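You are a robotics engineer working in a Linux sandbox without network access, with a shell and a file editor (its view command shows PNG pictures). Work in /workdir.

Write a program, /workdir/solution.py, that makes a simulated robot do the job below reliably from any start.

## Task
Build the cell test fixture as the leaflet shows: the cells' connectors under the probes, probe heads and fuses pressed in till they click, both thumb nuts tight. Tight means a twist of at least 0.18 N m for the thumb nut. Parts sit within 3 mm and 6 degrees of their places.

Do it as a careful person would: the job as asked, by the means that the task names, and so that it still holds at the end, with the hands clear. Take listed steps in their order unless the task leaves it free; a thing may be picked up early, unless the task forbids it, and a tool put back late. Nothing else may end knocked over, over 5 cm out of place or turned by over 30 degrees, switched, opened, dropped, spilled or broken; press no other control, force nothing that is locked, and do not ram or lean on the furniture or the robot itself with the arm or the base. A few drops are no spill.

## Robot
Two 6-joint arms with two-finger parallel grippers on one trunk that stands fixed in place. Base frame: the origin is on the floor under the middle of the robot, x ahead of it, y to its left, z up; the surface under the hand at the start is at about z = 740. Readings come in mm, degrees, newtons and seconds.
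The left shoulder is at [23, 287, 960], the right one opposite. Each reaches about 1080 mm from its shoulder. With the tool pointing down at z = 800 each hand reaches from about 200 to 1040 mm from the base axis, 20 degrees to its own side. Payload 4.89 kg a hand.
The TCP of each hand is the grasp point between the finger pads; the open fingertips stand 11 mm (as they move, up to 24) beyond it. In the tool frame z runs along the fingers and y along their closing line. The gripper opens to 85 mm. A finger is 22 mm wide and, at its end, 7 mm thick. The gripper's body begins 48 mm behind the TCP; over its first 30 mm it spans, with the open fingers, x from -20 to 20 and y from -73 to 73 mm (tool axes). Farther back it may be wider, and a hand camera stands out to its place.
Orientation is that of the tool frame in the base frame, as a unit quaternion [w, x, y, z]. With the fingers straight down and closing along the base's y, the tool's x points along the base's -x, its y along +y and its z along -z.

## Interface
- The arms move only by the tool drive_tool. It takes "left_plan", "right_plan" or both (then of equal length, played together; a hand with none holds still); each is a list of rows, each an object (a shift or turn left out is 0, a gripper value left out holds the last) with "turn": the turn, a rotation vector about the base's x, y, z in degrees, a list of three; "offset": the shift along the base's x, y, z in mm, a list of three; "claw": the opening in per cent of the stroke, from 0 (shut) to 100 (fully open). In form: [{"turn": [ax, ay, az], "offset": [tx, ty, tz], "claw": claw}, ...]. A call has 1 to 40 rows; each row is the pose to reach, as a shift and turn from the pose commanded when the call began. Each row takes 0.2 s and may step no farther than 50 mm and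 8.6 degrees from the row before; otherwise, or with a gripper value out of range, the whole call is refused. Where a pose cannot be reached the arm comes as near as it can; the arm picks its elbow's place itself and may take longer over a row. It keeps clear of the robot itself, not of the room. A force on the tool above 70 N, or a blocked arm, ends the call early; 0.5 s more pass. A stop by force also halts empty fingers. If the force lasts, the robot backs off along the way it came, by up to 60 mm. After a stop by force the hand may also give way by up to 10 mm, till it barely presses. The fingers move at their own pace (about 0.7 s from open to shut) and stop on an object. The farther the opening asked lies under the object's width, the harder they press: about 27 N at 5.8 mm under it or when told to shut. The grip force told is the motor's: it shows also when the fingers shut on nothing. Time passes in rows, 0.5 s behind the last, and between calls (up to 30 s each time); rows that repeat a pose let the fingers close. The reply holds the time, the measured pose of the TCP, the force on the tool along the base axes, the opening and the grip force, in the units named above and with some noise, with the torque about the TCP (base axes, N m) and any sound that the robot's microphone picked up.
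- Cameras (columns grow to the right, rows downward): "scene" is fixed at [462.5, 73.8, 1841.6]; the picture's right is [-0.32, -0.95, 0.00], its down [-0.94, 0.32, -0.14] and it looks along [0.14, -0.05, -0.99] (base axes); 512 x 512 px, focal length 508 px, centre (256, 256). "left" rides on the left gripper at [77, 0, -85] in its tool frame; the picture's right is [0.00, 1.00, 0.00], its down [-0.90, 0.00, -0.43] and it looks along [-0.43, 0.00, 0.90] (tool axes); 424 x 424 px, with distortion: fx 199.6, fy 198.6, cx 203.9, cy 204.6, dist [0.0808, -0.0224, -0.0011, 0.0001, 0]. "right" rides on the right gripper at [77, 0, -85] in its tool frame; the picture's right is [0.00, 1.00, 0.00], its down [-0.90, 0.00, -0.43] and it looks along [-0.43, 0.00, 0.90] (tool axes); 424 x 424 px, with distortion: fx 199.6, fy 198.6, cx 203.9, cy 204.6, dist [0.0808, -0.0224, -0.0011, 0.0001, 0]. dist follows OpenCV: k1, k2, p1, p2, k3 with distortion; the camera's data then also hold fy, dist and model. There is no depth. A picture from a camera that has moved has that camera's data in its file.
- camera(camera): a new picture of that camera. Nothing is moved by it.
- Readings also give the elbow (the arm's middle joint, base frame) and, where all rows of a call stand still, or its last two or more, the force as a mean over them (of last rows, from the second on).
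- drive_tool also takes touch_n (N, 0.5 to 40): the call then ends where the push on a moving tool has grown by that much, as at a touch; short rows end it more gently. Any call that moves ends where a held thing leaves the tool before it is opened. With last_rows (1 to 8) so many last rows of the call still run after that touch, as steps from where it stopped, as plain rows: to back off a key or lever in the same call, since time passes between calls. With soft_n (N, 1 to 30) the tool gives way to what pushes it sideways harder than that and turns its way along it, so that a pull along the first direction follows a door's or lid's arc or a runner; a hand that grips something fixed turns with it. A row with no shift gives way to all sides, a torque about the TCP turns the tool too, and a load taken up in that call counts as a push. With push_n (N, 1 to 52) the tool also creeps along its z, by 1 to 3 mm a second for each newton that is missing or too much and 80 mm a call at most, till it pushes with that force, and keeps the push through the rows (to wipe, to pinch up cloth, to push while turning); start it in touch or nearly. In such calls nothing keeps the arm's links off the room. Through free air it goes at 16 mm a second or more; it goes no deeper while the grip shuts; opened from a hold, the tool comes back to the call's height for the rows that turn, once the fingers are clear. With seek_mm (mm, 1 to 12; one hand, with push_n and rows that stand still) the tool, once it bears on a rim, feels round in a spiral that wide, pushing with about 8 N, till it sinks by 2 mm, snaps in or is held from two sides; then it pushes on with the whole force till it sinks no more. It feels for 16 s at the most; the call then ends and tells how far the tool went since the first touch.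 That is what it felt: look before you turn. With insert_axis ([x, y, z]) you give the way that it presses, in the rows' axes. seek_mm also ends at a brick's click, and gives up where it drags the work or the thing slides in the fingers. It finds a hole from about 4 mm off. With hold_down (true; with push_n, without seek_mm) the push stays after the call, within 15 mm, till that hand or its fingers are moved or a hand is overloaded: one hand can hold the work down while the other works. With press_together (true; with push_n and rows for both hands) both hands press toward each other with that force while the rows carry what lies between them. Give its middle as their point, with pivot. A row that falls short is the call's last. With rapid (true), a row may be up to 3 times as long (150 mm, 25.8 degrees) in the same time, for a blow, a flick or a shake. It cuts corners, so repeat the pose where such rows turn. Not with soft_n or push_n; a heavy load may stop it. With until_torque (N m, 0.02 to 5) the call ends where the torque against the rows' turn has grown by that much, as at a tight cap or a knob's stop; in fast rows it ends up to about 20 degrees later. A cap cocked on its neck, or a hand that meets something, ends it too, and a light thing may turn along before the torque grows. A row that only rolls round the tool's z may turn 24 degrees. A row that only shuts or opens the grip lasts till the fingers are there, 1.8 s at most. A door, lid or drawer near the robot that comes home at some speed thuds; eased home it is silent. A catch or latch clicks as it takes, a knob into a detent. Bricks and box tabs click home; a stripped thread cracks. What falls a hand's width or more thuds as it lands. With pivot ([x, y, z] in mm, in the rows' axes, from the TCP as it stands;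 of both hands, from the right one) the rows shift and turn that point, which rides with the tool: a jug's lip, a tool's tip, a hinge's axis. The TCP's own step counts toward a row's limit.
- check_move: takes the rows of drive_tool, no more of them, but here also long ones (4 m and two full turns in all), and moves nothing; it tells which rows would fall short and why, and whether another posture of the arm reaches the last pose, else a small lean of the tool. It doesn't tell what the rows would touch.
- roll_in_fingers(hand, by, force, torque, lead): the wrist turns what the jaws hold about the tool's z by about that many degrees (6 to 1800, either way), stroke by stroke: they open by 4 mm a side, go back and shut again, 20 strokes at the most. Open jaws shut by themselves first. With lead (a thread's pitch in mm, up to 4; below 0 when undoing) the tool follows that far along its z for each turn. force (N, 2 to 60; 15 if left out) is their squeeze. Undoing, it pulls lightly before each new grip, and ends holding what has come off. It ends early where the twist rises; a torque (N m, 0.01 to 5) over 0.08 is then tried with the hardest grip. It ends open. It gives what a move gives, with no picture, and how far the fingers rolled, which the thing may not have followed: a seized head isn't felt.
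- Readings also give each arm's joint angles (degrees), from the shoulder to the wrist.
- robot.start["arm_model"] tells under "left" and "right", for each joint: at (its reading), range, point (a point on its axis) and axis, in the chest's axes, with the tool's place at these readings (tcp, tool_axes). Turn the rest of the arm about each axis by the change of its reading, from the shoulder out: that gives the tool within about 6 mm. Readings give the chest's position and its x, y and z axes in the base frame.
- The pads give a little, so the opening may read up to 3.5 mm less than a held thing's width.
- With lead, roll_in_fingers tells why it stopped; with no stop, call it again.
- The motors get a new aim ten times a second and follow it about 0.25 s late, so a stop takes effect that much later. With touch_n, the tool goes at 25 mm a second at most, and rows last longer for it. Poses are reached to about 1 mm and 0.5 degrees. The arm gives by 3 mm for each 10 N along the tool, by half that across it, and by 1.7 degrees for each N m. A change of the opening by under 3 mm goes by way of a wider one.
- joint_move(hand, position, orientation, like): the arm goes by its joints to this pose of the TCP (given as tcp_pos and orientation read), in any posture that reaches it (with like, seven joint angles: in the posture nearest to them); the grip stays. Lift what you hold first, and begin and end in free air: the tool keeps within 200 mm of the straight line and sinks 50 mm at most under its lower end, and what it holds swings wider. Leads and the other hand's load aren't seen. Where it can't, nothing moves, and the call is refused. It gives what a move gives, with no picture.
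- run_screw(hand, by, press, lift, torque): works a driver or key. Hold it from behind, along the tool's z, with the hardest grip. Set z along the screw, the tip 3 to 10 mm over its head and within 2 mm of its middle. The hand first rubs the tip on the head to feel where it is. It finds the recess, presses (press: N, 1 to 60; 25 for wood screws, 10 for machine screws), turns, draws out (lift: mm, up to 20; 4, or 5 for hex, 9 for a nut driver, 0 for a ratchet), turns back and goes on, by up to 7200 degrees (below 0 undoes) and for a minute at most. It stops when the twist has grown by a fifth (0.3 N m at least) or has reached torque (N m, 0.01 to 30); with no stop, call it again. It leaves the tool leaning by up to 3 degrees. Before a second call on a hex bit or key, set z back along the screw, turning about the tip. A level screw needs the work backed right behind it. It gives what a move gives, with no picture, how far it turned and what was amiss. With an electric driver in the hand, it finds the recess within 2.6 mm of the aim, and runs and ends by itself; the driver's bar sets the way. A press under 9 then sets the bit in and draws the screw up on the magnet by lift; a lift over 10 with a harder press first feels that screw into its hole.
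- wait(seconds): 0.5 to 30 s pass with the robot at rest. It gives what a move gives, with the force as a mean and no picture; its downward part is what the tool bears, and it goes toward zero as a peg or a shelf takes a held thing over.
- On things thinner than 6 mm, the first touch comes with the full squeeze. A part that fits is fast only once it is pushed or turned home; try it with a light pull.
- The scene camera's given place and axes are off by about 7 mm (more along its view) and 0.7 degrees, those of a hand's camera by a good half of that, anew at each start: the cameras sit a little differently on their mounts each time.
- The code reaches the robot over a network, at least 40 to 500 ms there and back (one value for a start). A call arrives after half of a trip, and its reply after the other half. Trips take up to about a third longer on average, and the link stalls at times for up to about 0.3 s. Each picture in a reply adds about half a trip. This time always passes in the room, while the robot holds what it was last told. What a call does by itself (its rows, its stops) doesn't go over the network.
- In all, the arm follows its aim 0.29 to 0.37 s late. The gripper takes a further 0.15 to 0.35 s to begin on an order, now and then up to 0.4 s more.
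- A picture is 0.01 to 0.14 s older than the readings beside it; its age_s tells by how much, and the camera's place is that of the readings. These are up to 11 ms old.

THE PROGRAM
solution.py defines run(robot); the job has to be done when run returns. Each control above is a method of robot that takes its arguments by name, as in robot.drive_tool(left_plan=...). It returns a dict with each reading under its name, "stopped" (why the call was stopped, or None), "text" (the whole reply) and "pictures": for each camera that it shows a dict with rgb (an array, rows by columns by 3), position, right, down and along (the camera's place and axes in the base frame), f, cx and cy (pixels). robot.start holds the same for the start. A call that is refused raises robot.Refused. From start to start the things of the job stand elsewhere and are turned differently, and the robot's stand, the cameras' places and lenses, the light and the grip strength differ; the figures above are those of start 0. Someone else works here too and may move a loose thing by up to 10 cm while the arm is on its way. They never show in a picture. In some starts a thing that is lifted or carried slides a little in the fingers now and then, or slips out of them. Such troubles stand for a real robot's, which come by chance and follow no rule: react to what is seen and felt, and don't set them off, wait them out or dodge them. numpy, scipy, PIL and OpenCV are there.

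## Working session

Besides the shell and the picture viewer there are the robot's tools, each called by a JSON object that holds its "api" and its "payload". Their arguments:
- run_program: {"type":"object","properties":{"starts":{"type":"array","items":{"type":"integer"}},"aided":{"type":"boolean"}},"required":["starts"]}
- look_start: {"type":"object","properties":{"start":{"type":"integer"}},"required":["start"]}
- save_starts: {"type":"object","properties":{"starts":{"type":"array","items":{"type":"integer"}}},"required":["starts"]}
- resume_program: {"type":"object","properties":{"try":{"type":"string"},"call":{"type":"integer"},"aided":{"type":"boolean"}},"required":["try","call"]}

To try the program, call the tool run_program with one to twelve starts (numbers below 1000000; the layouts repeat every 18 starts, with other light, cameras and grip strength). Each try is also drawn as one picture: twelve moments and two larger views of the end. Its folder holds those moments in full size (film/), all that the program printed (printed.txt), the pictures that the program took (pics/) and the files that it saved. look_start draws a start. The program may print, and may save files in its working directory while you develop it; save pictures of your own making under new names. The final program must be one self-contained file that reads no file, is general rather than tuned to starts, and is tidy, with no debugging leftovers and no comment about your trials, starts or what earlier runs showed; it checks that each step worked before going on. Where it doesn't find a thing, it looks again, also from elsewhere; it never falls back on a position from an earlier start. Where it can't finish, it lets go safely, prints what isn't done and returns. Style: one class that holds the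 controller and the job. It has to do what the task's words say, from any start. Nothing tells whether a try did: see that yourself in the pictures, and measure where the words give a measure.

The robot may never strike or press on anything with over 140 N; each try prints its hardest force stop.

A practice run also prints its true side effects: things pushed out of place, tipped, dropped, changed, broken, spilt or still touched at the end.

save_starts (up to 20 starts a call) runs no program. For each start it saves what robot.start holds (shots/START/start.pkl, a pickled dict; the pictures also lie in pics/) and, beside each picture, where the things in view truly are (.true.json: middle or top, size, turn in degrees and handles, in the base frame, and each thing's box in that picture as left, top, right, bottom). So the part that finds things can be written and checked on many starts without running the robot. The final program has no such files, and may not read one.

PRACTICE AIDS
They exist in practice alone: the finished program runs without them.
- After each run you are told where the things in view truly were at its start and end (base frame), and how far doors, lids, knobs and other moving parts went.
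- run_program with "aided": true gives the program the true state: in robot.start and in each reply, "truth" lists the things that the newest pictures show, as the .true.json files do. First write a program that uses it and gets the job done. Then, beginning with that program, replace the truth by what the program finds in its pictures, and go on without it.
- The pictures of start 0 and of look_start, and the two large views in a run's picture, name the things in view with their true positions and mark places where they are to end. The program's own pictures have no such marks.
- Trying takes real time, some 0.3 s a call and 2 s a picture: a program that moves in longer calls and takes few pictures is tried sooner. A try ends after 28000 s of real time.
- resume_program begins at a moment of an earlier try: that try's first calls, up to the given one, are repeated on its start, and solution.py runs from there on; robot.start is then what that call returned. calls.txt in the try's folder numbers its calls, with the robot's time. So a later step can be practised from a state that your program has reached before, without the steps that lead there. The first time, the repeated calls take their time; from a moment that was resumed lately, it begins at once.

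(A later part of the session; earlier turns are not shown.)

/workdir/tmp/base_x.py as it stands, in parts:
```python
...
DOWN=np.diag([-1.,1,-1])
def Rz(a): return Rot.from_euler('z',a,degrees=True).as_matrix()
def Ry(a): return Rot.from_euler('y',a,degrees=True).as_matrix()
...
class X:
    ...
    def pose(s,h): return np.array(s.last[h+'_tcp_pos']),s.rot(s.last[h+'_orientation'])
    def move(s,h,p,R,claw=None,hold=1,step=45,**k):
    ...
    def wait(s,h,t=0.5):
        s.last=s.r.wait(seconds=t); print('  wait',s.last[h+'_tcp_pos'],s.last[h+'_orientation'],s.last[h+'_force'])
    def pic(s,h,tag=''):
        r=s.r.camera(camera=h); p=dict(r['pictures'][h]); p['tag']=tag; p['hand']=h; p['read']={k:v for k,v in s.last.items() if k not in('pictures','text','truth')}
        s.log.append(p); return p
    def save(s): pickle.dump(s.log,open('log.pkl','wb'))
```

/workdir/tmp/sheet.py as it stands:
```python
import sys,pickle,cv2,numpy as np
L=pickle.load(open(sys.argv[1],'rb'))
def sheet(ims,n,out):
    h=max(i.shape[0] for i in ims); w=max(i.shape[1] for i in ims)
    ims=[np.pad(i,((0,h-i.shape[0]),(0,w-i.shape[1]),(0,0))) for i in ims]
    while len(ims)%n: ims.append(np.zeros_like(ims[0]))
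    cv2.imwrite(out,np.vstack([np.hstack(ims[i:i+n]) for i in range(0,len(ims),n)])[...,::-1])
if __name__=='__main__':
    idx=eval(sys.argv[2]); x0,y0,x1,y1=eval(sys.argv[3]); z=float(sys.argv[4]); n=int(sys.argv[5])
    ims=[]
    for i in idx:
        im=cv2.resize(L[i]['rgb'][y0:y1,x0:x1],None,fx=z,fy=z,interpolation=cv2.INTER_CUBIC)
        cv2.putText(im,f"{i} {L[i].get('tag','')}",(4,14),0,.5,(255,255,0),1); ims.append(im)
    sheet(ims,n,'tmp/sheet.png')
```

View /workdir/tmp/a.png

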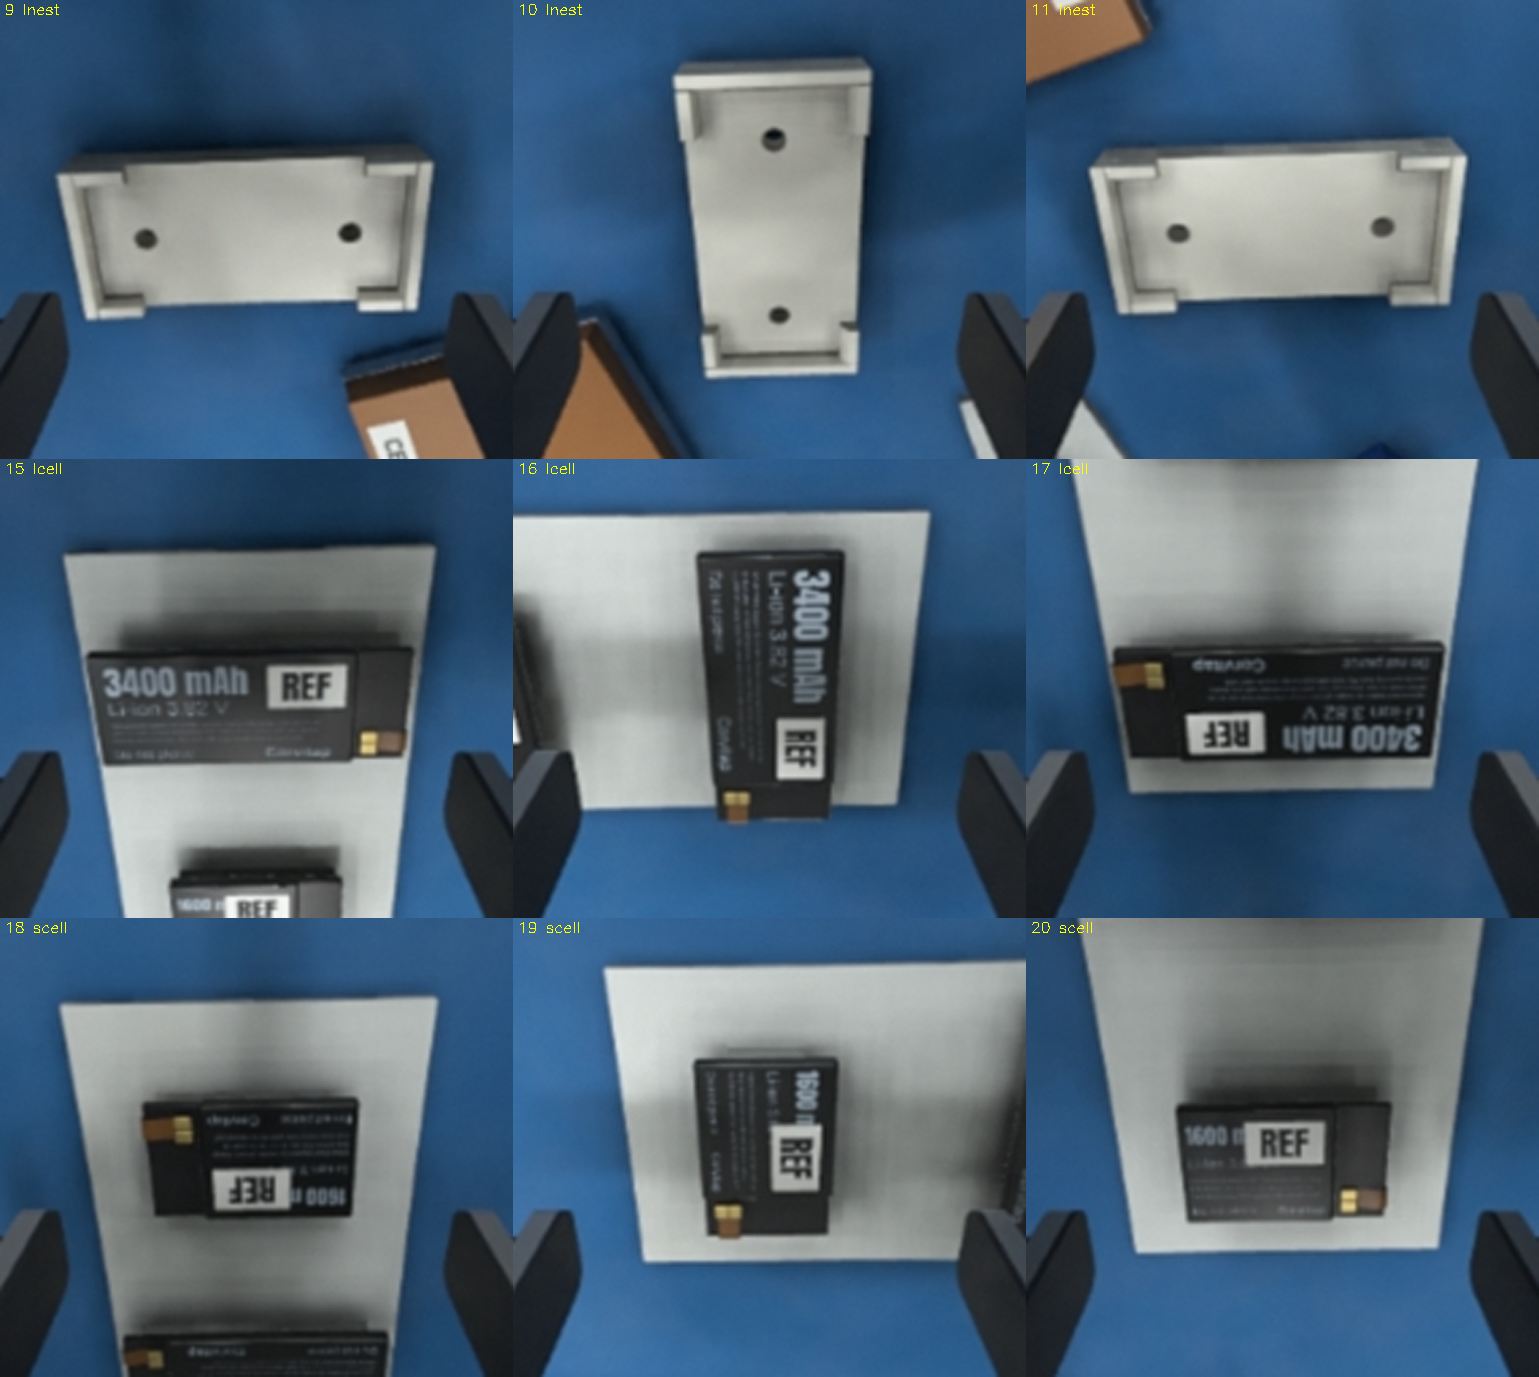

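View /workdir/tmp/sheet.png

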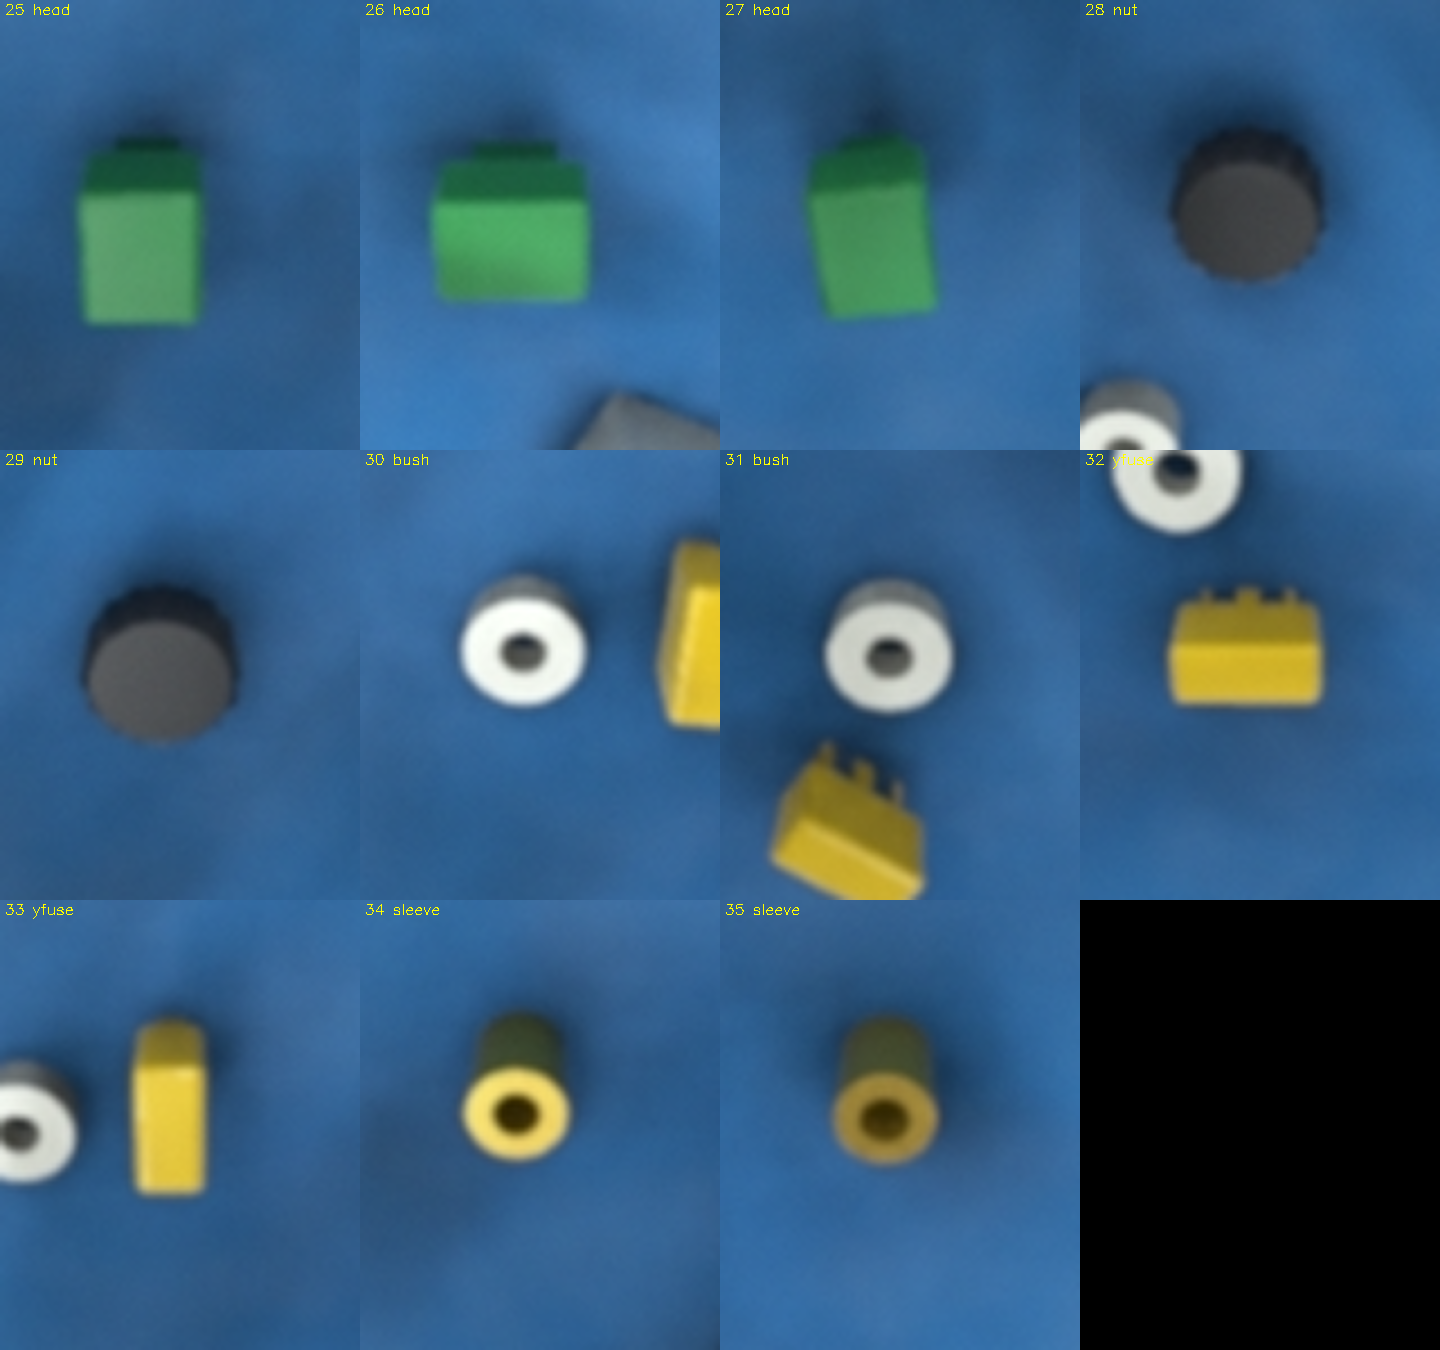

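```bash
cd /workdir; cat > tmp/cal0.py <<'E'
import sys,pickle,cv2,numpy as np
from scipy.optimize import least_squares
from scipy.spatial.transform import Rotation as Rot
L=[p for p in pickle.load(open('runs/004_start4/log.pkl','rb')) if p['hand']=='left']
sift=cv2.SIFT_create(contrastThreshold=0.02,enable_precise_upscale=True)
F=[]
for p in L:
    g=cv2.cvtColor(p['rgb'],cv2.COLOR_RGB2GRAY); m=np.ones_like(g); m[245:]=0; m[245:300,145:265]=1
    k,d=sift.detectAndCompute(g,m); F.append((np.array([a.pt for a in k]),d))
def rays(p,uv,x):
    f=1+x[6]
    K=np.array([[p['f']*f,0,p['cx']+x[7]],[0,p['fy']*f,p['cy']+x[8]],[0,0,1.]])
    n=cv2.undistortPoints(uv[:,None].astype(float),K,np.array(p['dist'],float))[:,0]
    R=np.array([p['right'],p['down'],p['along']]).T
    d=np.c_[n,np.ones(len(n))]@(R@Rot.from_rotvec(x[3:6],degrees=True).as_matrix()).T
    return p['position']+R@x[:3], d/np.linalg.norm(d,axis=1)[:,None]
def err(i,j,a,b,x):
    o1,d1=rays(L[i],a,x); o2,d2=rays(L[j],b,x)
    n=np.cross(d1,d2); nn=np.linalg.norm(n,axis=1)
    t=np.einsum('ij,ij->i',np.cross(o2-o1,d2),n)/nn**2
    P=o1+d1*t[:,None]
    return (n@(o2-o1))/nn,P,t
M=[];bf=cv2.BFMatcher()
x=np.zeros(9)
for i in range(len(L)):
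  for j in range(i):
    m=[a for a,b in bf.knnMatch(F[i][1],F[j][1],k=2) if a.distance<.75*b.distance]
    if len(m)<3: continue
    a=F[i][0][[q.queryIdx for q in m]]; b=F[j][0][[q.trainIdx for q in m]]
    e,P,t=err(i,j,a,b,x); ok=(abs(e)<12)&(P[:,2]>725)&(P[:,2]<820)&(t>60)
    if ok.sum(): M.append((i,j,a[ok],b[ok]))
print(sum(len(m[2]) for m in M))
for w in (1e4,1e-2):
  def res(x): return np.concatenate([err(*m,x)[0] for m in M]+[x[6:]*[100*w,w,w]])
  for s in (2,.3): 
    r=least_squares(res,x,loss='cauchy',f_scale=s); x=r.x
  print(x.round(3),np.median(abs(r.fun)),np.sqrt(np.diag(np.linalg.inv(r.jac.T@r.jac))).round(3)*.3)
  if w>1: np.save('tmp/x4.npy',x)
E
python3 tmp/cal0.py
```

```text
1503
[-0.859 -7.112  2.504  0.019  0.169 -0.107  0.    -0.    -0.   ] 0.303162823670464 [0.0522 2.2845 4.8225 0.0234 0.0141 0.0111 0.     0.     0.    ]
[-1.045e+00 -6.523e+00  6.900e-01  9.100e-02  1.090e-01 -1.040e-01
  3.000e-03 -4.590e-01 -4.030e-01] 0.29248831285007787 [5.7900e-02 2.2233e+00 4.7142e+00 4.6500e-02 1.8900e-02 1.0800e-02
 1.2000e-03 9.0900e-02 2.0130e-01]
```

```bash
cd /workdir; cat > tmp/ortho.py <<'E'
import sys,pickle,cv2,numpy as np
from scipy.spatial.transform import Rotation as Rot
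def proj(p,P,x):
    R=np.array([p['right'],p['down'],p['along']]).T
    o=p['position']+R@x[:3]; R=R@Rot.from_rotvec(x[3:6],degrees=True).as_matrix()
    c=(P-o)@R; a=c[...,0]/c[...,2]; b=c[...,1]/c[...,2]; k1,k2,p1,p2,_=p['dist']; r=a*a+b*b; s=1+k1*r+k2*r*r
    return np.stack([p['f']*(a*s+2*p1*a*b+p2*(r+2*a*a))+p['cx'],p['fy']*(b*s+p1*(r+2*b*b)+2*p2*a*b)+p['cy']],-1)
def ortho(p,x,c,yaw,z,hx,hy,s,grid=10):
    u,v=np.meshgrid(np.arange(-hx*s,hx*s+1)/s,-np.arange(-hy*s,hy*s+1)/s); a=np.radians(yaw)
    P=np.stack([c[0]+u*np.cos(a)-v*np.sin(a),c[1]+u*np.sin(a)+v*np.cos(a),z+0*u],-1)
    im=cv2.remap(p['rgb'],proj(p,P,x).astype(np.float32),None,cv2.INTER_CUBIC)
    for gx in range(-(hx//grid)*grid,hx+1,grid):
        for gy in range(-(hy//grid)*grid,hy+1,grid):
            cv2.circle(im,(int((gx+hx)*s),int((hy-gy)*s)),1 if gx and gy else 2,(0,255,0),-1)
    return im
if __name__=='__main__':
    L=pickle.load(open('runs/004_start4/log.pkl','rb')); x=np.load('tmp/x4.npy')
    tz=np.array([0,-.43,.9]); x[:3]-=tz*(x[:3]@tz)/(tz@tz); print(x)
    a=[np.hstack([ortho(L[i],x,(703,140),-90,z,120,75,3.5) for i in (3,8)]) for z in (756,)]
    a+=[np.hstack([ortho(L[i],x,(703,140),-90,z,120,75,3.5) for i in (4,6)]) for z in (756,)]
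    cv2.imwrite('tmp/a.png',np.vstack(a)[...,::-1])
E
python3 tmp/ortho.py
```

```text
[-8.59360257e-01 -4.81613849e+00 -2.30104394e+00  1.90907131e-02
  1.68958748e-01 -1.07336425e-01  3.38174866e-10 -3.81932885e-08
 -1.79506348e-08]
```

View /workdir/tmp/a.png

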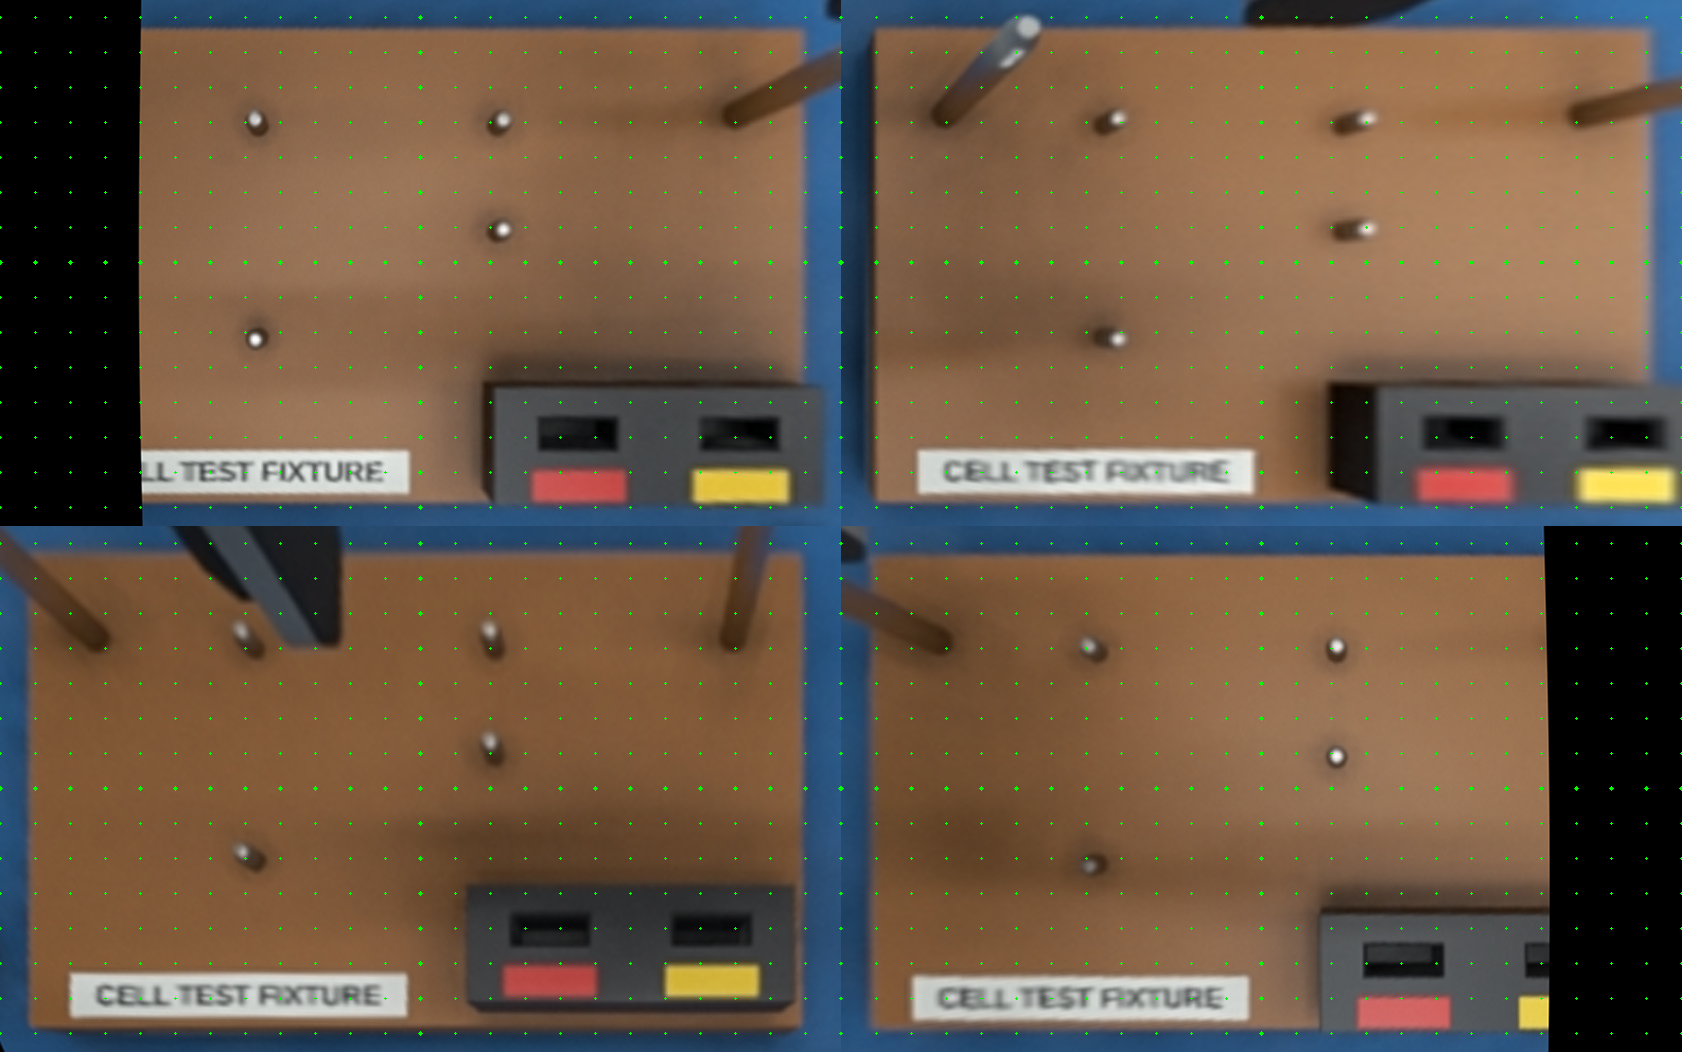

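```bash
cd /workdir; cat tmp/base_x.py > solution.py; cat >> solution.py <<'E'
def run(robot):
    x=X(robot)
    h='right'
    def go(h,p,R,claw=None,**k):
        x.move(h,p,R,claw,**k); x.move(h,p,R,claw,**k)
    x.move('left',[520,250,950],DOWN)
    x.move(h,[470,-300,800],DOWN)
    for c in (100,56,33,14,0):
        x.move(h,[470,-300,772],DOWN,c,hold=5)
        x.move(h,[470,-300,745],DOWN,step=2,touch_n=2)
        print(x.last['text'][:200] if c==100 else '')
        x.wait(h)
        x.move(h,[470,-300,772],DOWN)
    x.move(h,[470,-300,850],DOWN,100)
    S=Ry(-90)@Rz(90)@DOWN
    x.move('left',[520,200,920],S,0)
    go('left',[560,40,900],S,0)
    for tag,c,yaw,w,top,g in (('head',(582,-288),-63,20,778,10),('yfuse',(819,-251),-65,12,770,10),('nut',(742,-317),0,28,761,8),('sleeve',(544,-61),0,18,766,10)):
        R=Rz(yaw)@DOWN
        x.move(h,[c[0],c[1],860],R,(w+20)/.85)
        go(h,[c[0],c[1],top+45],R); x.pic(h,tag)
        go(h,[c[0],c[1],top-g+24],R)
        x.move(h,[c[0],c[1],top-g+24],R,0,hold=5); x.pic(h,tag+' grip')
        x.move(h,[c[0],c[1],930],R)
        for a in (0,90):
            go(h,[560,-45,935],Rz(a)@DOWN); x.pic('left',tag); x.pic(h,tag+' held')
        x.move(h,[c[0],c[1],930],R)
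        go(h,[c[0],c[1],top-g+24+5],R)
        x.move(h,[c[0],c[1],top-g+20],R,step=1,touch_n=2)
        x.move(h,x.pose(h)[0],R,(w+20)/.85,hold=4)
        x.move(h,[c[0],c[1],860],R)
    x.move(h,[500,-400,950],DOWN)
    x.move('left',[600,200,930],S,0)
    go('left',[750,308,840],Ry(-80)@Rz(90)@DOWN,0); x.pic('left','post')
    x.move('left',[600,200,930],S,0)
    go('left',[660,195,830],Ry(-70)@Rz(90)@DOWN,0); x.pic('left','post')
    x.move('left',[600,200,930],S,0)
    print(robot.camera(camera='scene')['truth'])
    x.save()
E
```

```text
(no output)
```

{"api": "run_program", "payload": {"starts": [4], "aided": true}}

```text
start 4: the program ran to its end; ended at 212 s after 129 calls; force stops 0; side effects: none; picture: runs/005_start4/film.png
truly, at the start (base frame, mm): fixture base middle [703.0, 140.0, 776.0], turned -90.0 degrees; long cell nest middle [625.0, 314.0, 747.0], turned 72.0 degrees; long reference cell middle [763.0, 480.0, 756.0], turned 1.0 degrees; short cell nest middle [644.0, 456.0, 747.0], turned 113.0 degrees; short reference cell middle [765.0, 394.0, 756.0], turned 1.0 degrees; probe bar middle [822.0, 74.0, 749.0], turned -89.0 degrees; spacer sleeve middle [603.0, 21.0, 753.0], turned -148.0 degrees; clamp bush middle [797.0, -275.0, 745.0], turned 64.0 degrees; spacer sleeve middle [544.0, -61.0, 753.0], turned 119.0 degrees; clamp bush middle [715.0, -190.0, 745.0], turned 164.0 degrees; thumb nut middle [712.0, -56.0, 750.0], turned 74.0 degrees; probe head middle [696.0, -136.0, 759.0], turned -23.0 degrees; thumb nut middle [742.0, -317.0, 750.0], turned 133.0 degrees; probe head middle [582.0, -288.0, 759.0], turned -63.0 degrees; red fuse plug middle [894.0, -117.0, 755.0], turned 73.0 degrees; yellow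 fuse plug middle [819.0, -251.0, 755.0], turned 115.0 degrees
truly, at the end (base frame, mm): fixture base middle [703.0, 140.0, 776.0], turned -90.0 degrees; long cell nest middle [625.0, 314.0, 747.0], turned 72.0 degrees; long reference cell middle [763.0, 480.0, 756.0], turned 1.0 degrees; short cell nest middle [644.0, 456.0, 747.0], turned 113.0 degrees; short reference cell middle [765.0, 394.0, 756.0], turned 1.0 degrees; probe bar middle [822.0, 74.0, 749.0], turned -89.0 degrees; clamp bush middle [797.0, -275.0, 745.0], turned 64.0 degrees; spacer sleeve middle [544.0, -60.0, 753.0], turned 112.0 degrees; clamp bush middle [715.0, -190.0, 745.0], turned 164.0 degrees; thumb nut middle [712.0, -56.0, 750.0], turned 74.0 degrees; probe head middle [696.0, -136.0, 759.0], turned -23.0 degrees; thumb nut middle [742.0, -318.0, 750.0], turned 133.0 degrees; probe head middle [600.0, -277.0, 750.0], turned -63.0 degrees; red fuse plug middle [894.0, -117.0, 755.0], turned 73.0 degrees; yellow fuse plug middle [819.0, -251.0, 755.0], turned 115.0 degrees; cell rest middle [764.0, 437.0, 747.0], turned -89.0 degrees
 0.1 30.7
move left [660. 195. 830.] err [ 0.6 -1.   1.7] [-0.27  0.1   0.11] None F [0.3, 0.2, -0.5] w 0.1 30.8
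move left [600. 200. 930.] err [-0.1  0.7  0.8] [ 0.34 -0.   -0.11] None F [0.9, -0.3, -0.4] w 0.1 30.3
[{'name': 'fixture base', 'centre': [703.0, 140.0, 776.0], 'size': [220.0, 135.0, 72.0], 'yaw': -90.0, 'tilt': 0, 'foot_top_z': [740.0, 812.0]}, {'name': 'long cell nest', 'centre': [625.0, 314.0, 747.0], 'size': [48.0, 99.0, 14.0], 'yaw': 72.0, 'tilt': 0, 'foot_top_z': [740.0, 754.0]}, {'name': 'long reference cell', 'centre': [763.0, 480.0, 756.0], 'size': [88.0, 37.0, 5.0], 'yaw': 1.0, 'tilt': 0, 'foot_top_z': [754.0, 759.0]}, {'name': 'short cell nest', 'centre': [644.0, 456.0, 747.0], 'size': [49.0, 69.0, 14.0], 'yaw': 113.0, 'tilt': 0, 'foot_top_z': [740.0, 754.0]}, {'name': 'short reference cell', 'centre': [765.0, 394.0, 756.0], 'size': [58.0, 38.0, 5.0], 'yaw': 1.0, 'tilt': 0, 'foot_top_z': [754.0, 759.0]}, {'name': 'probe bar', 'centre': [822.0, 74.0, 749.0], 'size': [208.0, 28.0, 18.0], 'yaw': -89.0, 'tilt': 0, 'foot_top_z': [740.0, 758.0]}, {'name': 'spacer sleeve', 'centre': [603.0, 21.0, 753.0], 'size': [18.0, 18.0, 26.0], 'yaw': -148.0, 'tilt': 0, 'foot_top_z': [740.0, 766.0]}, {'name': 'clamp bush', 'centre': [797.0, -275.0, 745.0], 'size': [22.0, 22.0, 10.0], 'yaw': 64.0, 'tilt': 0, 'foot_top_z': [740.0, 750.0]}, {'name': 'spacer sleeve', 'centre': [544.0, -60.0, 753.0], 'size': [18.0, 18.0, 26.0], 'yaw': 112.0, 'tilt': 0, 'foot_top_z': [740.0, 766.0]}, {'name': 'clamp bush', 'centre': [715.0, -190.0, 745.0], 'size': [22.0, 22.0, 10.0], 'yaw': 164.0, 'tilt': 0, 'foot_top_z': [740.0, 750.0]}, {'name': 'thumb nut', 'centre': [712.0, -56.0, 750.0], 'size': [28.0, 28.0, 21.0], 'yaw': 74.0, 'tilt': 0, 'foot_top_z': [740.0, 761.0]}, {'name': 'probe head', 'centre': [696.0, -136.0, 759.0], 'size': [26.0, 20.0, 38.0], 'yaw': -23.0, 'tilt': 0, 'foot_top_z': [740.0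, 778.0]}, {'name': 'thumb nut', 'centre': [742.0, -318.0, 750.0], 'size': [28.0, 28.0, 21.0], 'yaw': 133.0, 'tilt': 0, 'foot_top_z': [740.0, 761.0]}, {'name': 'probe head', 'centre': [600.0, -277.0, 750.0], 'size': [26.0, 20.0, 38.0], 'yaw': -63.0, 'tilt': 90, 'foot_top_z': [740.0, 760.0]}, {'name': 'red fuse plug', 'centre': [894.0, -117.0, 755.0], 'size': [26.0, 12.0, 30.0], 'yaw': 73.0, 'tilt': 0, 'foot_top_z': [740.0, 770.0]}, {'name': 'yellow fuse plug', 'centre': [819.0, -251.0, 755.0], 'size': [26.0, 12.0, 30.0], 'yaw': 115.0, 'tilt': 0, 'foot_top_z': [740.0, 770.0]}]
```

```bash
cd /workdir; sed -n 3,52p runs/005_start4/printed.txt | cut -c1-170 | grep -v "^$" | grep -v "^left\|^clock"; python3 tmp/sheet.py runs/005_start4/log.pkl "[0,1,2,3,4,8,10,14,16,20,24,25]" "(60,100,350,340)" 1.4 4
```

```text
move right [ 470. -300.  772.] err [-0.3 -0.1 -0.6] [0. 0. 0.] None F [-0.2, 0.5, 0.5] w 85.3 0.0
move right [ 470. -300.  745.] err [ 1.8 -0.1  5.6] [0. 0. 0.] stopped in row 13 (right hand): the force on the tool changed by as much as was asked; the commanded pose n
  wait [471.8, -300.1, 750.6] [0.0, 0.0, 1.0, 0.0] [-1.0, 0.0, 0.2]
move right [ 470. -300.  772.] err [ 0.7 -1.1 -0.4] [0. 0. 0.] None F [-1.0, -0.4, 1.0] w 85.3 0.0
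move right [ 470. -300.  772.] err [ 0.3  0.1 -0.3] [0. 0. 0.] None F [0.7, -0.3, 0.1] w 48.3 0.0
move right [ 470. -300.  745.] err [ 0.7  1.6 16.1] [0. 0. 0.] stopped in row 8 (right hand): the force on the tool changed by as much as was asked; the commanded pose no
  wait [470.6, -298.4, 761.1] [0.0, 0.0, 1.0, 0.0] [-0.6, -0.1, -0.2]
move right [ 470. -300.  772.] err [ 0.  -0.1 -0.7] [0. 0. 0.] None F [0.8, -0.3, 0.5] w 48.3 0.0
move right [ 470. -300.  772.] err [ 0.  -0.1 -0.7] [0. 0. 0.] None F [-0.1, -1.0, 0.5] w 28.4 0.0
move right [ 470. -300.  745.] err [-1.3 -0.4 18.7] [0. 0. 0.] stopped in row 7 (right hand): the force on the tool changed by as much as was asked; the commanded pose no
  wait [468.7, -300.2, 763.8] [0.0, 0.0, 1.0, 0.0] [0.1, 0.4, 0.0]
move right [ 470. -300.  772.] err [ 0.2 -0.4  0. ] [0. 0. 0.] None F [-0.5, -0.4, 0.3] w 28.4 0.1
move right [ 470. -300.  772.] err [-0.1  0.3 -0.1] [0. 0. 0.] None F [0.2, 0.1, -0.8] w 12.6 0.1
move right [ 470. -300.  745.] err [ 1.2  0.9 19.2] [0. 0. 0.] stopped in row 6 (right hand): the force on the tool changed by as much as was asked; the commanded pose no
  wait [471.2, -299.1, 764.2] [0.0, 0.0, 1.0, 0.0] [-0.3, -0.2, 0.1]
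move right [ 470. -300.  772.] err [-1.4  0.3  0.4] [0. 0. 0.] None F [0.4, -0.3, 0.3] w 12.6 0.1
move right [ 470. -300.  772.] err [ 0.5 -0.8  0.3] [0. 0. 0.] None F [0.1, 0.1, 0.1] w 0.0 27.8
move right [ 470. -300.  745.] err [ 0.4 -0.7 18.8] [0. 0. 0.] stopped in row 6 (right hand): the force on the tool changed by as much as was asked; the commanded pose no
  wait [470.4, -300.7, 763.8] [0.0, 0.0, 1.0, 0.0] [0.7, -0.1, -0.5]
move right [ 470. -300.  772.] err [0.6 0.5 0.2] [0. 0. 0.] None F [-0.9, -0.5, 0.3] w 0.0 27.9
move right [ 470. -300.  850.] err [-1.7  0.   0.7] [-0.11 -0.23  0.  ] None F [0.1, -0.3, -0.8] w 85.3 0.1
move left [520. 200. 920.] err [1.2 4.2 4.2] [ 6.78  7.24 -6.89] None F [-0.5, -0.2, -0.1] w 0.1 30.5
move left [560.  40. 900.] err [-3.2 25.2  4.3] [ 1.15  1.15 -0.46] stopped in row 5 (left hand): the arm was blocked; the commanded pose is now the measured one F [0.1, 
move left [560.  40. 900.] err [-3.  25.  16.7] [ 0.92  0.92 -0.23] stopped in row 2 (left hand): the arm was blocked (forearm on something outside); the commanded pose i
move right [ 582. -288.  860.] err [ 0.3 -1.   0.4] [ 0.02  0.26 -0.09] None F [0.4, -0.8, 0.5] w 39.9 0.0
move right [ 582. -288.  823.] err [-3.3  1.6 -0.6] [ 0.29 -0.18 -0.09] None F [0.3, -0.1, 0.1] w 39.9 0.0
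move right [ 582. -288.  823.] err [1.  0.5 0.6] [-0.41 -0.02 -0.09] None F [0.8, -0.4, 0.3] w 39.9 0.0
move right [ 582. -288.  792.] err [ 1.7 -1.5 -0.3] [ 0.26 -0.02  0.33] None F [0.3, 0.2, 0.4] w 39.9 0.1
move right [ 582. -288.  792.] err [ 0.5 -1.   0. ] [ 0.26 -0.02 -0.18] None F [0.0, 0.9, -0.3] w 39.9 0.0
move right [ 582. -288.  792.] err [0.3 1.2 0.7] [-0.28 -0.23 -0.18] None F [-0.7, 0.2, 0.2] w 20.1 38.0
move right [ 582. -288.  930.] err [-1.8 -0.1 -2.4] [-0.1   0.06  0.33] None F [-0.3, -0.1, -0.3] w 20.1 38.1
move right [560. -45. 935.] err [1.  2.5 3.3] [-0.11  0.34 -0.23] None F [0.7, 0.2, -1.2] w 20.1 37.8
move right [560. -45. 935.] err [ 0.1 -0.3  0. ] [ 0.11 -0.11  0.23] None F [-0.6, 0.0, 0.1] w 20.1 38.3
move right [560. -45. 935.] err [ 0.6 -1.7 -2.1] [ 0.24  0.08 -0.32] None F [0.3, 0.5, 0.0] w 20.1 37.6
move right [560. -45. 935.] err [-1.1 -0.4 -0.3] [-0.32 -0.16  0.32] None F [-0.2, -0.2, 0.1] w 20.1 37.8
move right [ 582. -288.  930.] err [ 0.6 -0.4  0.5] [-0.06 -0.1  -0.09] None F [-0.3, 0.2, 0.1] w 20.1 37.6
move right [ 582. -288.  797.] err [ 3.4 -2.3  2.3] [-0.06 -0.1   0.07] None F [0.5, 1.3, -0.1] w 20.1 37.6
move right [ 582. -288.  797.] err [-0.8  1.6 -1.5] [-0.06 -0.1   0.07] None F [0.6, 0.2, 0.0] w 20.1 37.8
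```

View /workdir/tmp/sheet.png

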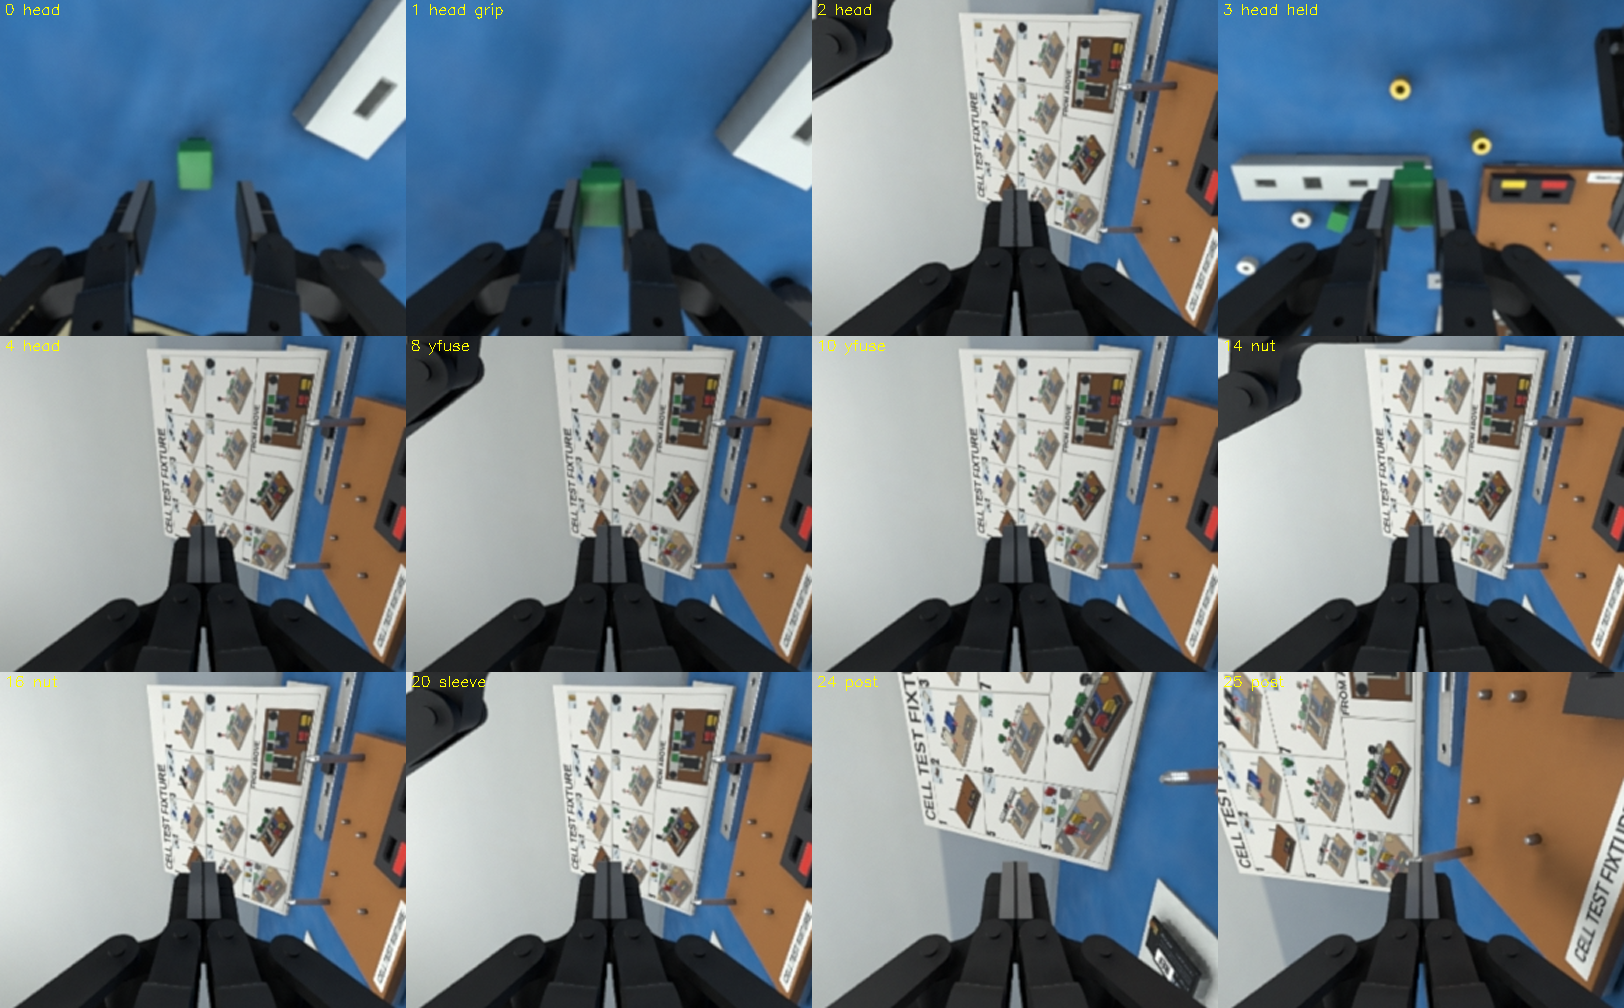

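```bash
cd /workdir; sed -n 53,58p runs/005_start4/printed.txt | cut -c1-260; grep -n "stopped in" runs/005_start4/printed.txt | tail -4 | cut -c1-330
cat tmp/base_x.py > solution.py; cat >> solution.py <<'E'
def run(robot):
    x=X(robot); h='left'
    cmd=np.array(robot.start['left_tcp_pos'])
    def rel(d,n=1,hold=1,tag='',**k):
        nonlocal cmd
        d=np.array(d,float)
        p0=x.pose(h)[0]
        x.last=robot.drive_tool(left_plan=[dict(offset=list(d*min(i,n)/n)) for i in range(1,n+1+hold)],**k)
        cmd=cmd+d
        p=x.pose(h)[0]
        print(tag,'d',d.round(2),'got',(p-p0).round(1),'meas-cmd',(p-cmd).round(1),x.last[h+'_orientation'],x.last['clock'],x.last['stopped'])
    rel([0,0,-180],4)
    for i in range(2): rel([0,0,0],tag='zero')
    for i in range(8): rel([.3,0,0],tag='x.3')
    for i in range(6): rel([-.3,0,0],tag='x-.3')
    for i in range(4): rel([0,1,0],tag='y1')
    for i in range(4): rel([0,0,-3],tag='z3')
    for i in range(3):
        rel([0,0,20],tag='up'); rel([0,0,-20],tag='down')
    for i in range(2):
        rel([0,0,20],tag='up'); rel([0,0,-20],10,tag='slow down')
    for i in range(2):
        rel([0,0,20],tag='up'); rel([0,0,-20],10,tag='touch down',touch_n=3)
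    for i in range(2):
        rel([0,-100,0],3,tag='away'); rel([0,100,0],3,tag='back')
    print(x.last['text'])
    print({k:v for k,v in x.last.items() if k not in('text','truth')})
E
```

```text
move right [ 582. -288.  788.] err [-1.8  1.8  4.5] [-0.06 -0.1   0.07] stopped in row 5 (right hand): the force on the tool changed by as much as was asked; the commanded pose now lies on the row's line, as far along as the tool got F [-0.5, 0.5, 0.3] w 20.1 
move right [ 580.2 -286.2  792.5] err [-0.1  1.  -0.8] [0.08 0.35 0.07] None F [-0.5, -0.3, 0.3] w 40.1 0.1
move right [ 582. -288.  860.] err [-0.4 -0.2 -0.7] [-0.32 -0.08  0.07] None F [0.1, -0.2, -0.5] w 40.1 0.0
move right [ 819. -251.  860.] err [-0.2  1.6 -0.1] [ 0.57  0.04 -0.09] None F [-0.8, -0.6, -1.1] w 32.1 0.2
move right [ 819. -251.  815.] err [ 0.2 -0.3 -1.1] [-0.35  0.09 -0.25] None F [0.0, -0.3, -0.4] w 32.1 0.0
move right [ 819. -251.  815.] err [ 0.1 -0.6  1.2] [-0.35  0.09 -0.25] None F [0.1, 0.3, -0.1] w 32.1 0.0
87:move right [ 742. -317.  773.] err [ 0.3 -1.   5.3] [ 0.34 -0.11 -0.34] stopped in row 5 (right hand): the force on the tool changed by as much as was asked; the commanded pose now lies on the row's line, as far along as the tool got F [0.8, -0.9, -0.2] w 27.4 38.0
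104:move right [544. -61. 776.] err [0.4 1.9 3.7] [ 0.23  0.11 -0.11] stopped in row 6 (right hand): the force on the tool changed by as much as was asked; the commanded pose now lies on the row's line, as far along as the tool got F [0.2, 0.0, -0.5] w 16.5 37.5
109:move left [750. 308. 840.] err [-76.9 -54.8  62.3] [ 0.03 -5.64  0.34] stopped in row 5 (left hand): the arm was blocked; the commanded pose is now the measured one F [-0.2, -1.0, 0.4] w 0.1 30.6
110:move left [750. 308. 840.] err [-52.8 -40.2  53.3] [ 0.02 -3.7   0.23] stopped in row 3 (left hand): the arm was blocked (forearm on something outside); the commanded pose is now the measured one F [-0.8, -0.3, -0.5] w 0.1 31.1
```

{"api": "run_program", "payload": {"starts": [4]}}

```text
start 4: the program ran to its end; ended at 66 s after 43 calls; force stops 0; side effects: none; picture: runs/006_start4/film.png
truly, at the start (base frame, mm): fixture base middle [703.0, 140.0, 776.0], turned -90.0 degrees; long cell nest middle [625.0, 314.0, 747.0], turned 72.0 degrees; long reference cell middle [763.0, 480.0, 756.0], turned 1.0 degrees; short cell nest middle [644.0, 456.0, 747.0], turned 113.0 degrees; short reference cell middle [765.0, 394.0, 756.0], turned 1.0 degrees; probe bar middle [822.0, 74.0, 749.0], turned -89.0 degrees; spacer sleeve middle [603.0, 21.0, 753.0], turned -148.0 degrees; clamp bush middle [797.0, -275.0, 745.0], turned 64.0 degrees; spacer sleeve middle [544.0, -61.0, 753.0], turned 119.0 degrees; clamp bush middle [715.0, -190.0, 745.0], turned 164.0 degrees; thumb nut middle [712.0, -56.0, 750.0], turned 74.0 degrees; probe head middle [696.0, -136.0, 759.0], turned -23.0 degrees; thumb nut middle [742.0, -317.0, 750.0], turned 133.0 degrees; probe head middle [582.0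, -288.0, 759.0], turned -63.0 degrees; red fuse plug middle [894.0, -117.0, 755.0], turned 73.0 degrees; yellow fuse plug middle [819.0, -251.0, 755.0], turned 115.0 degrees
truly, at the end (base frame, mm): fixture base middle [703.0, 140.0, 776.0], turned -90.0 degrees; long cell nest middle [625.0, 314.0, 747.0], turned 72.0 degrees; long reference cell middle [763.0, 480.0, 756.0], turned 1.0 degrees; short cell nest middle [644.0, 456.0, 747.0], turned 113.0 degrees; short reference cell middle [765.0, 394.0, 756.0], turned 1.0 degrees; probe bar middle [822.0, 74.0, 749.0], turned -89.0 degrees; spacer sleeve middle [603.0, 21.0, 753.0], turned -148.0 degrees; clamp bush middle [797.0, -275.0, 745.0], turned 64.0 degrees; spacer sleeve middle [544.0, -61.0, 753.0], turned 119.0 degrees; clamp bush middle [715.0, -190.0, 745.0], turned 164.0 degrees; thumb nut middle [712.0, -56.0, 750.0], turned 74.0 degrees; probe head middle [696.0, -136.0, 759.0], turned -23.0 degrees; thumb nut middle [742.0, -317.0, 750.0], turned 133.0 degrees; probe head middle [582.0, -288.0, 759.0], turned -63.0 degrees; red fuse plug middle [894.0, -117.0, 755.0], turned 73.0 degrees; yellow fuse plug middle [819.0, -251.0, 755.0], turned 115.0 degrees
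md [-0.8 -0.3  0.4] [0.0, 0.0, 1.0, 0.0] 49.8 None
up d [ 0.  0. 20.] got [ 1.6 -0.1 20.2] meas-cmd [ 0.8 -0.4  0.6] [0.0, 0.0, 1.0, 0.0] 51.2 None
touch down d [  0.   0. -20.] got [ -1.9   0.4 -20. ] meas-cmd [-1.1  0.   0.6] [0.0, 0.0, 1.0, 0.0] 54.3 None
up d [ 0.  0. 20.] got [ 0.8  0.4 19.7] meas-cmd [-0.3  0.4  0.3] [0.0, 0.0, 1.0, 0.0] 55.5 None
touch down d [  0.   0. -20.] got [  1.   -0.2 -20.3] meas-cmd [0.7 0.2 0. ] [0.0, 0.0, 1.0, 0.0] 58.6 None
away d [   0. -100.    0.] got [   0.  -102.4    0.3] meas-cmd [ 0.7 -2.2  0.3] [0.0, 0.0, 1.0, 0.0] 60.4 None
back d [  0. 100.   0.] got [ -0.6 100.1   1.5] meas-cmd [ 0.1 -2.1  1.8] [0.0, 0.0, 1.0, -0.001] 62.1 None
away d [   0. -100.    0.] got [  -0.6 -100.1   -2.7] meas-cmd [-0.5 -2.2 -0.9] [0.0, 0.0, 1.0, 0.0] 63.8 None
back d [  0. 100.   0.] got [ -1.6 103.5   1. ] meas-cmd [-2.1  1.3  0.1] [0.0, 0.0, 1.0, -0.001] 65.5 None
clock: 65.5
left_tcp_pos: [651.4, 242.5, 869.1]
left_orientation: [0.0, 0.0, 1.0, -0.001]
left_force: [-0.2, 0.0, -0.1]
left_wrist_torque: [0.02, 0.02, 0.02]
left_width: 85.1
left_grasp_force: 0.1
left_joint angles: [4.1, 25.9, 0.0, 100.2, 126.1, 89.9, 4.1]
left_elbow: [245.2, 401.8, 1343.9]
right_tcp_pos: [651.8, -337.5, 1048.6]
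right_orientation: [0.0, 0.0, 1.0, 0.0]
right_force: [0.5, 0.0, 0.4]
right_wrist_torque: [-0.02, 0.0, 0.01]
right_width: 85.3
right_grasp_force: 0.1
right_joint angles: [-5.0, 13.5, 0.0, 88.7, 102.2, 90.0, -5.0]
right_elbow: [158.8, -422.2, 1374.0]
left joints allow a turn about the tool's z of: [180.0, -170.0]
chest position: [-0.1, -0.1, 959.8]
chest axes: [[1.0, 0.0001, 0.0], [-0.0001, 1.0, 0.0], [0.0, 0.0, 1.0]]
{'stopped': None, 'clock': 65.5, 'left_tcp_pos': [651.4, 242.5, 869.1], 'left_orientation': [0.0, 0.0, 1.0, -0.001], 'left_force': [-0.2, 0.0, -0.1], 'left_wrist_torque': [0.02, 0.02, 0.02], 'left_width': 85.1, 'left_grasp_force': 0.1, 'left_joint angles': [4.1, 25.9, 0.0, 100.2, 126.1, 89.9, 4.1], 'left_elbow': [245.2, 401.8, 1343.9], 'right_tcp_pos': [651.8, -337.5, 1048.6], 'right_orientation': [0.0, 0.0, 1.0, 0.0], 'right_force': [0.5, 0.0, 0.4], 'right_wrist_torque': [-0.02, 0.0, 0.01], 'right_width': 85.3, 'right_grasp_force': 0.1, 'right_joint angles': [-5.0, 13.5, 0.0, 88.7, 102.2, 90.0, -5.0], 'right_elbow': [158.8, -422.2, 1374.0], "left joints allow a turn about the tool's z of": [180.0, -170.0], 'chest position': [-0.1, -0.1, 959.8], 'chest axes': [[1.0, 0.0001, 0.0], [-0.0001, 1.0, 0.0], [0.0, 0.0, 1.0]], 'pictures': {}}
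```

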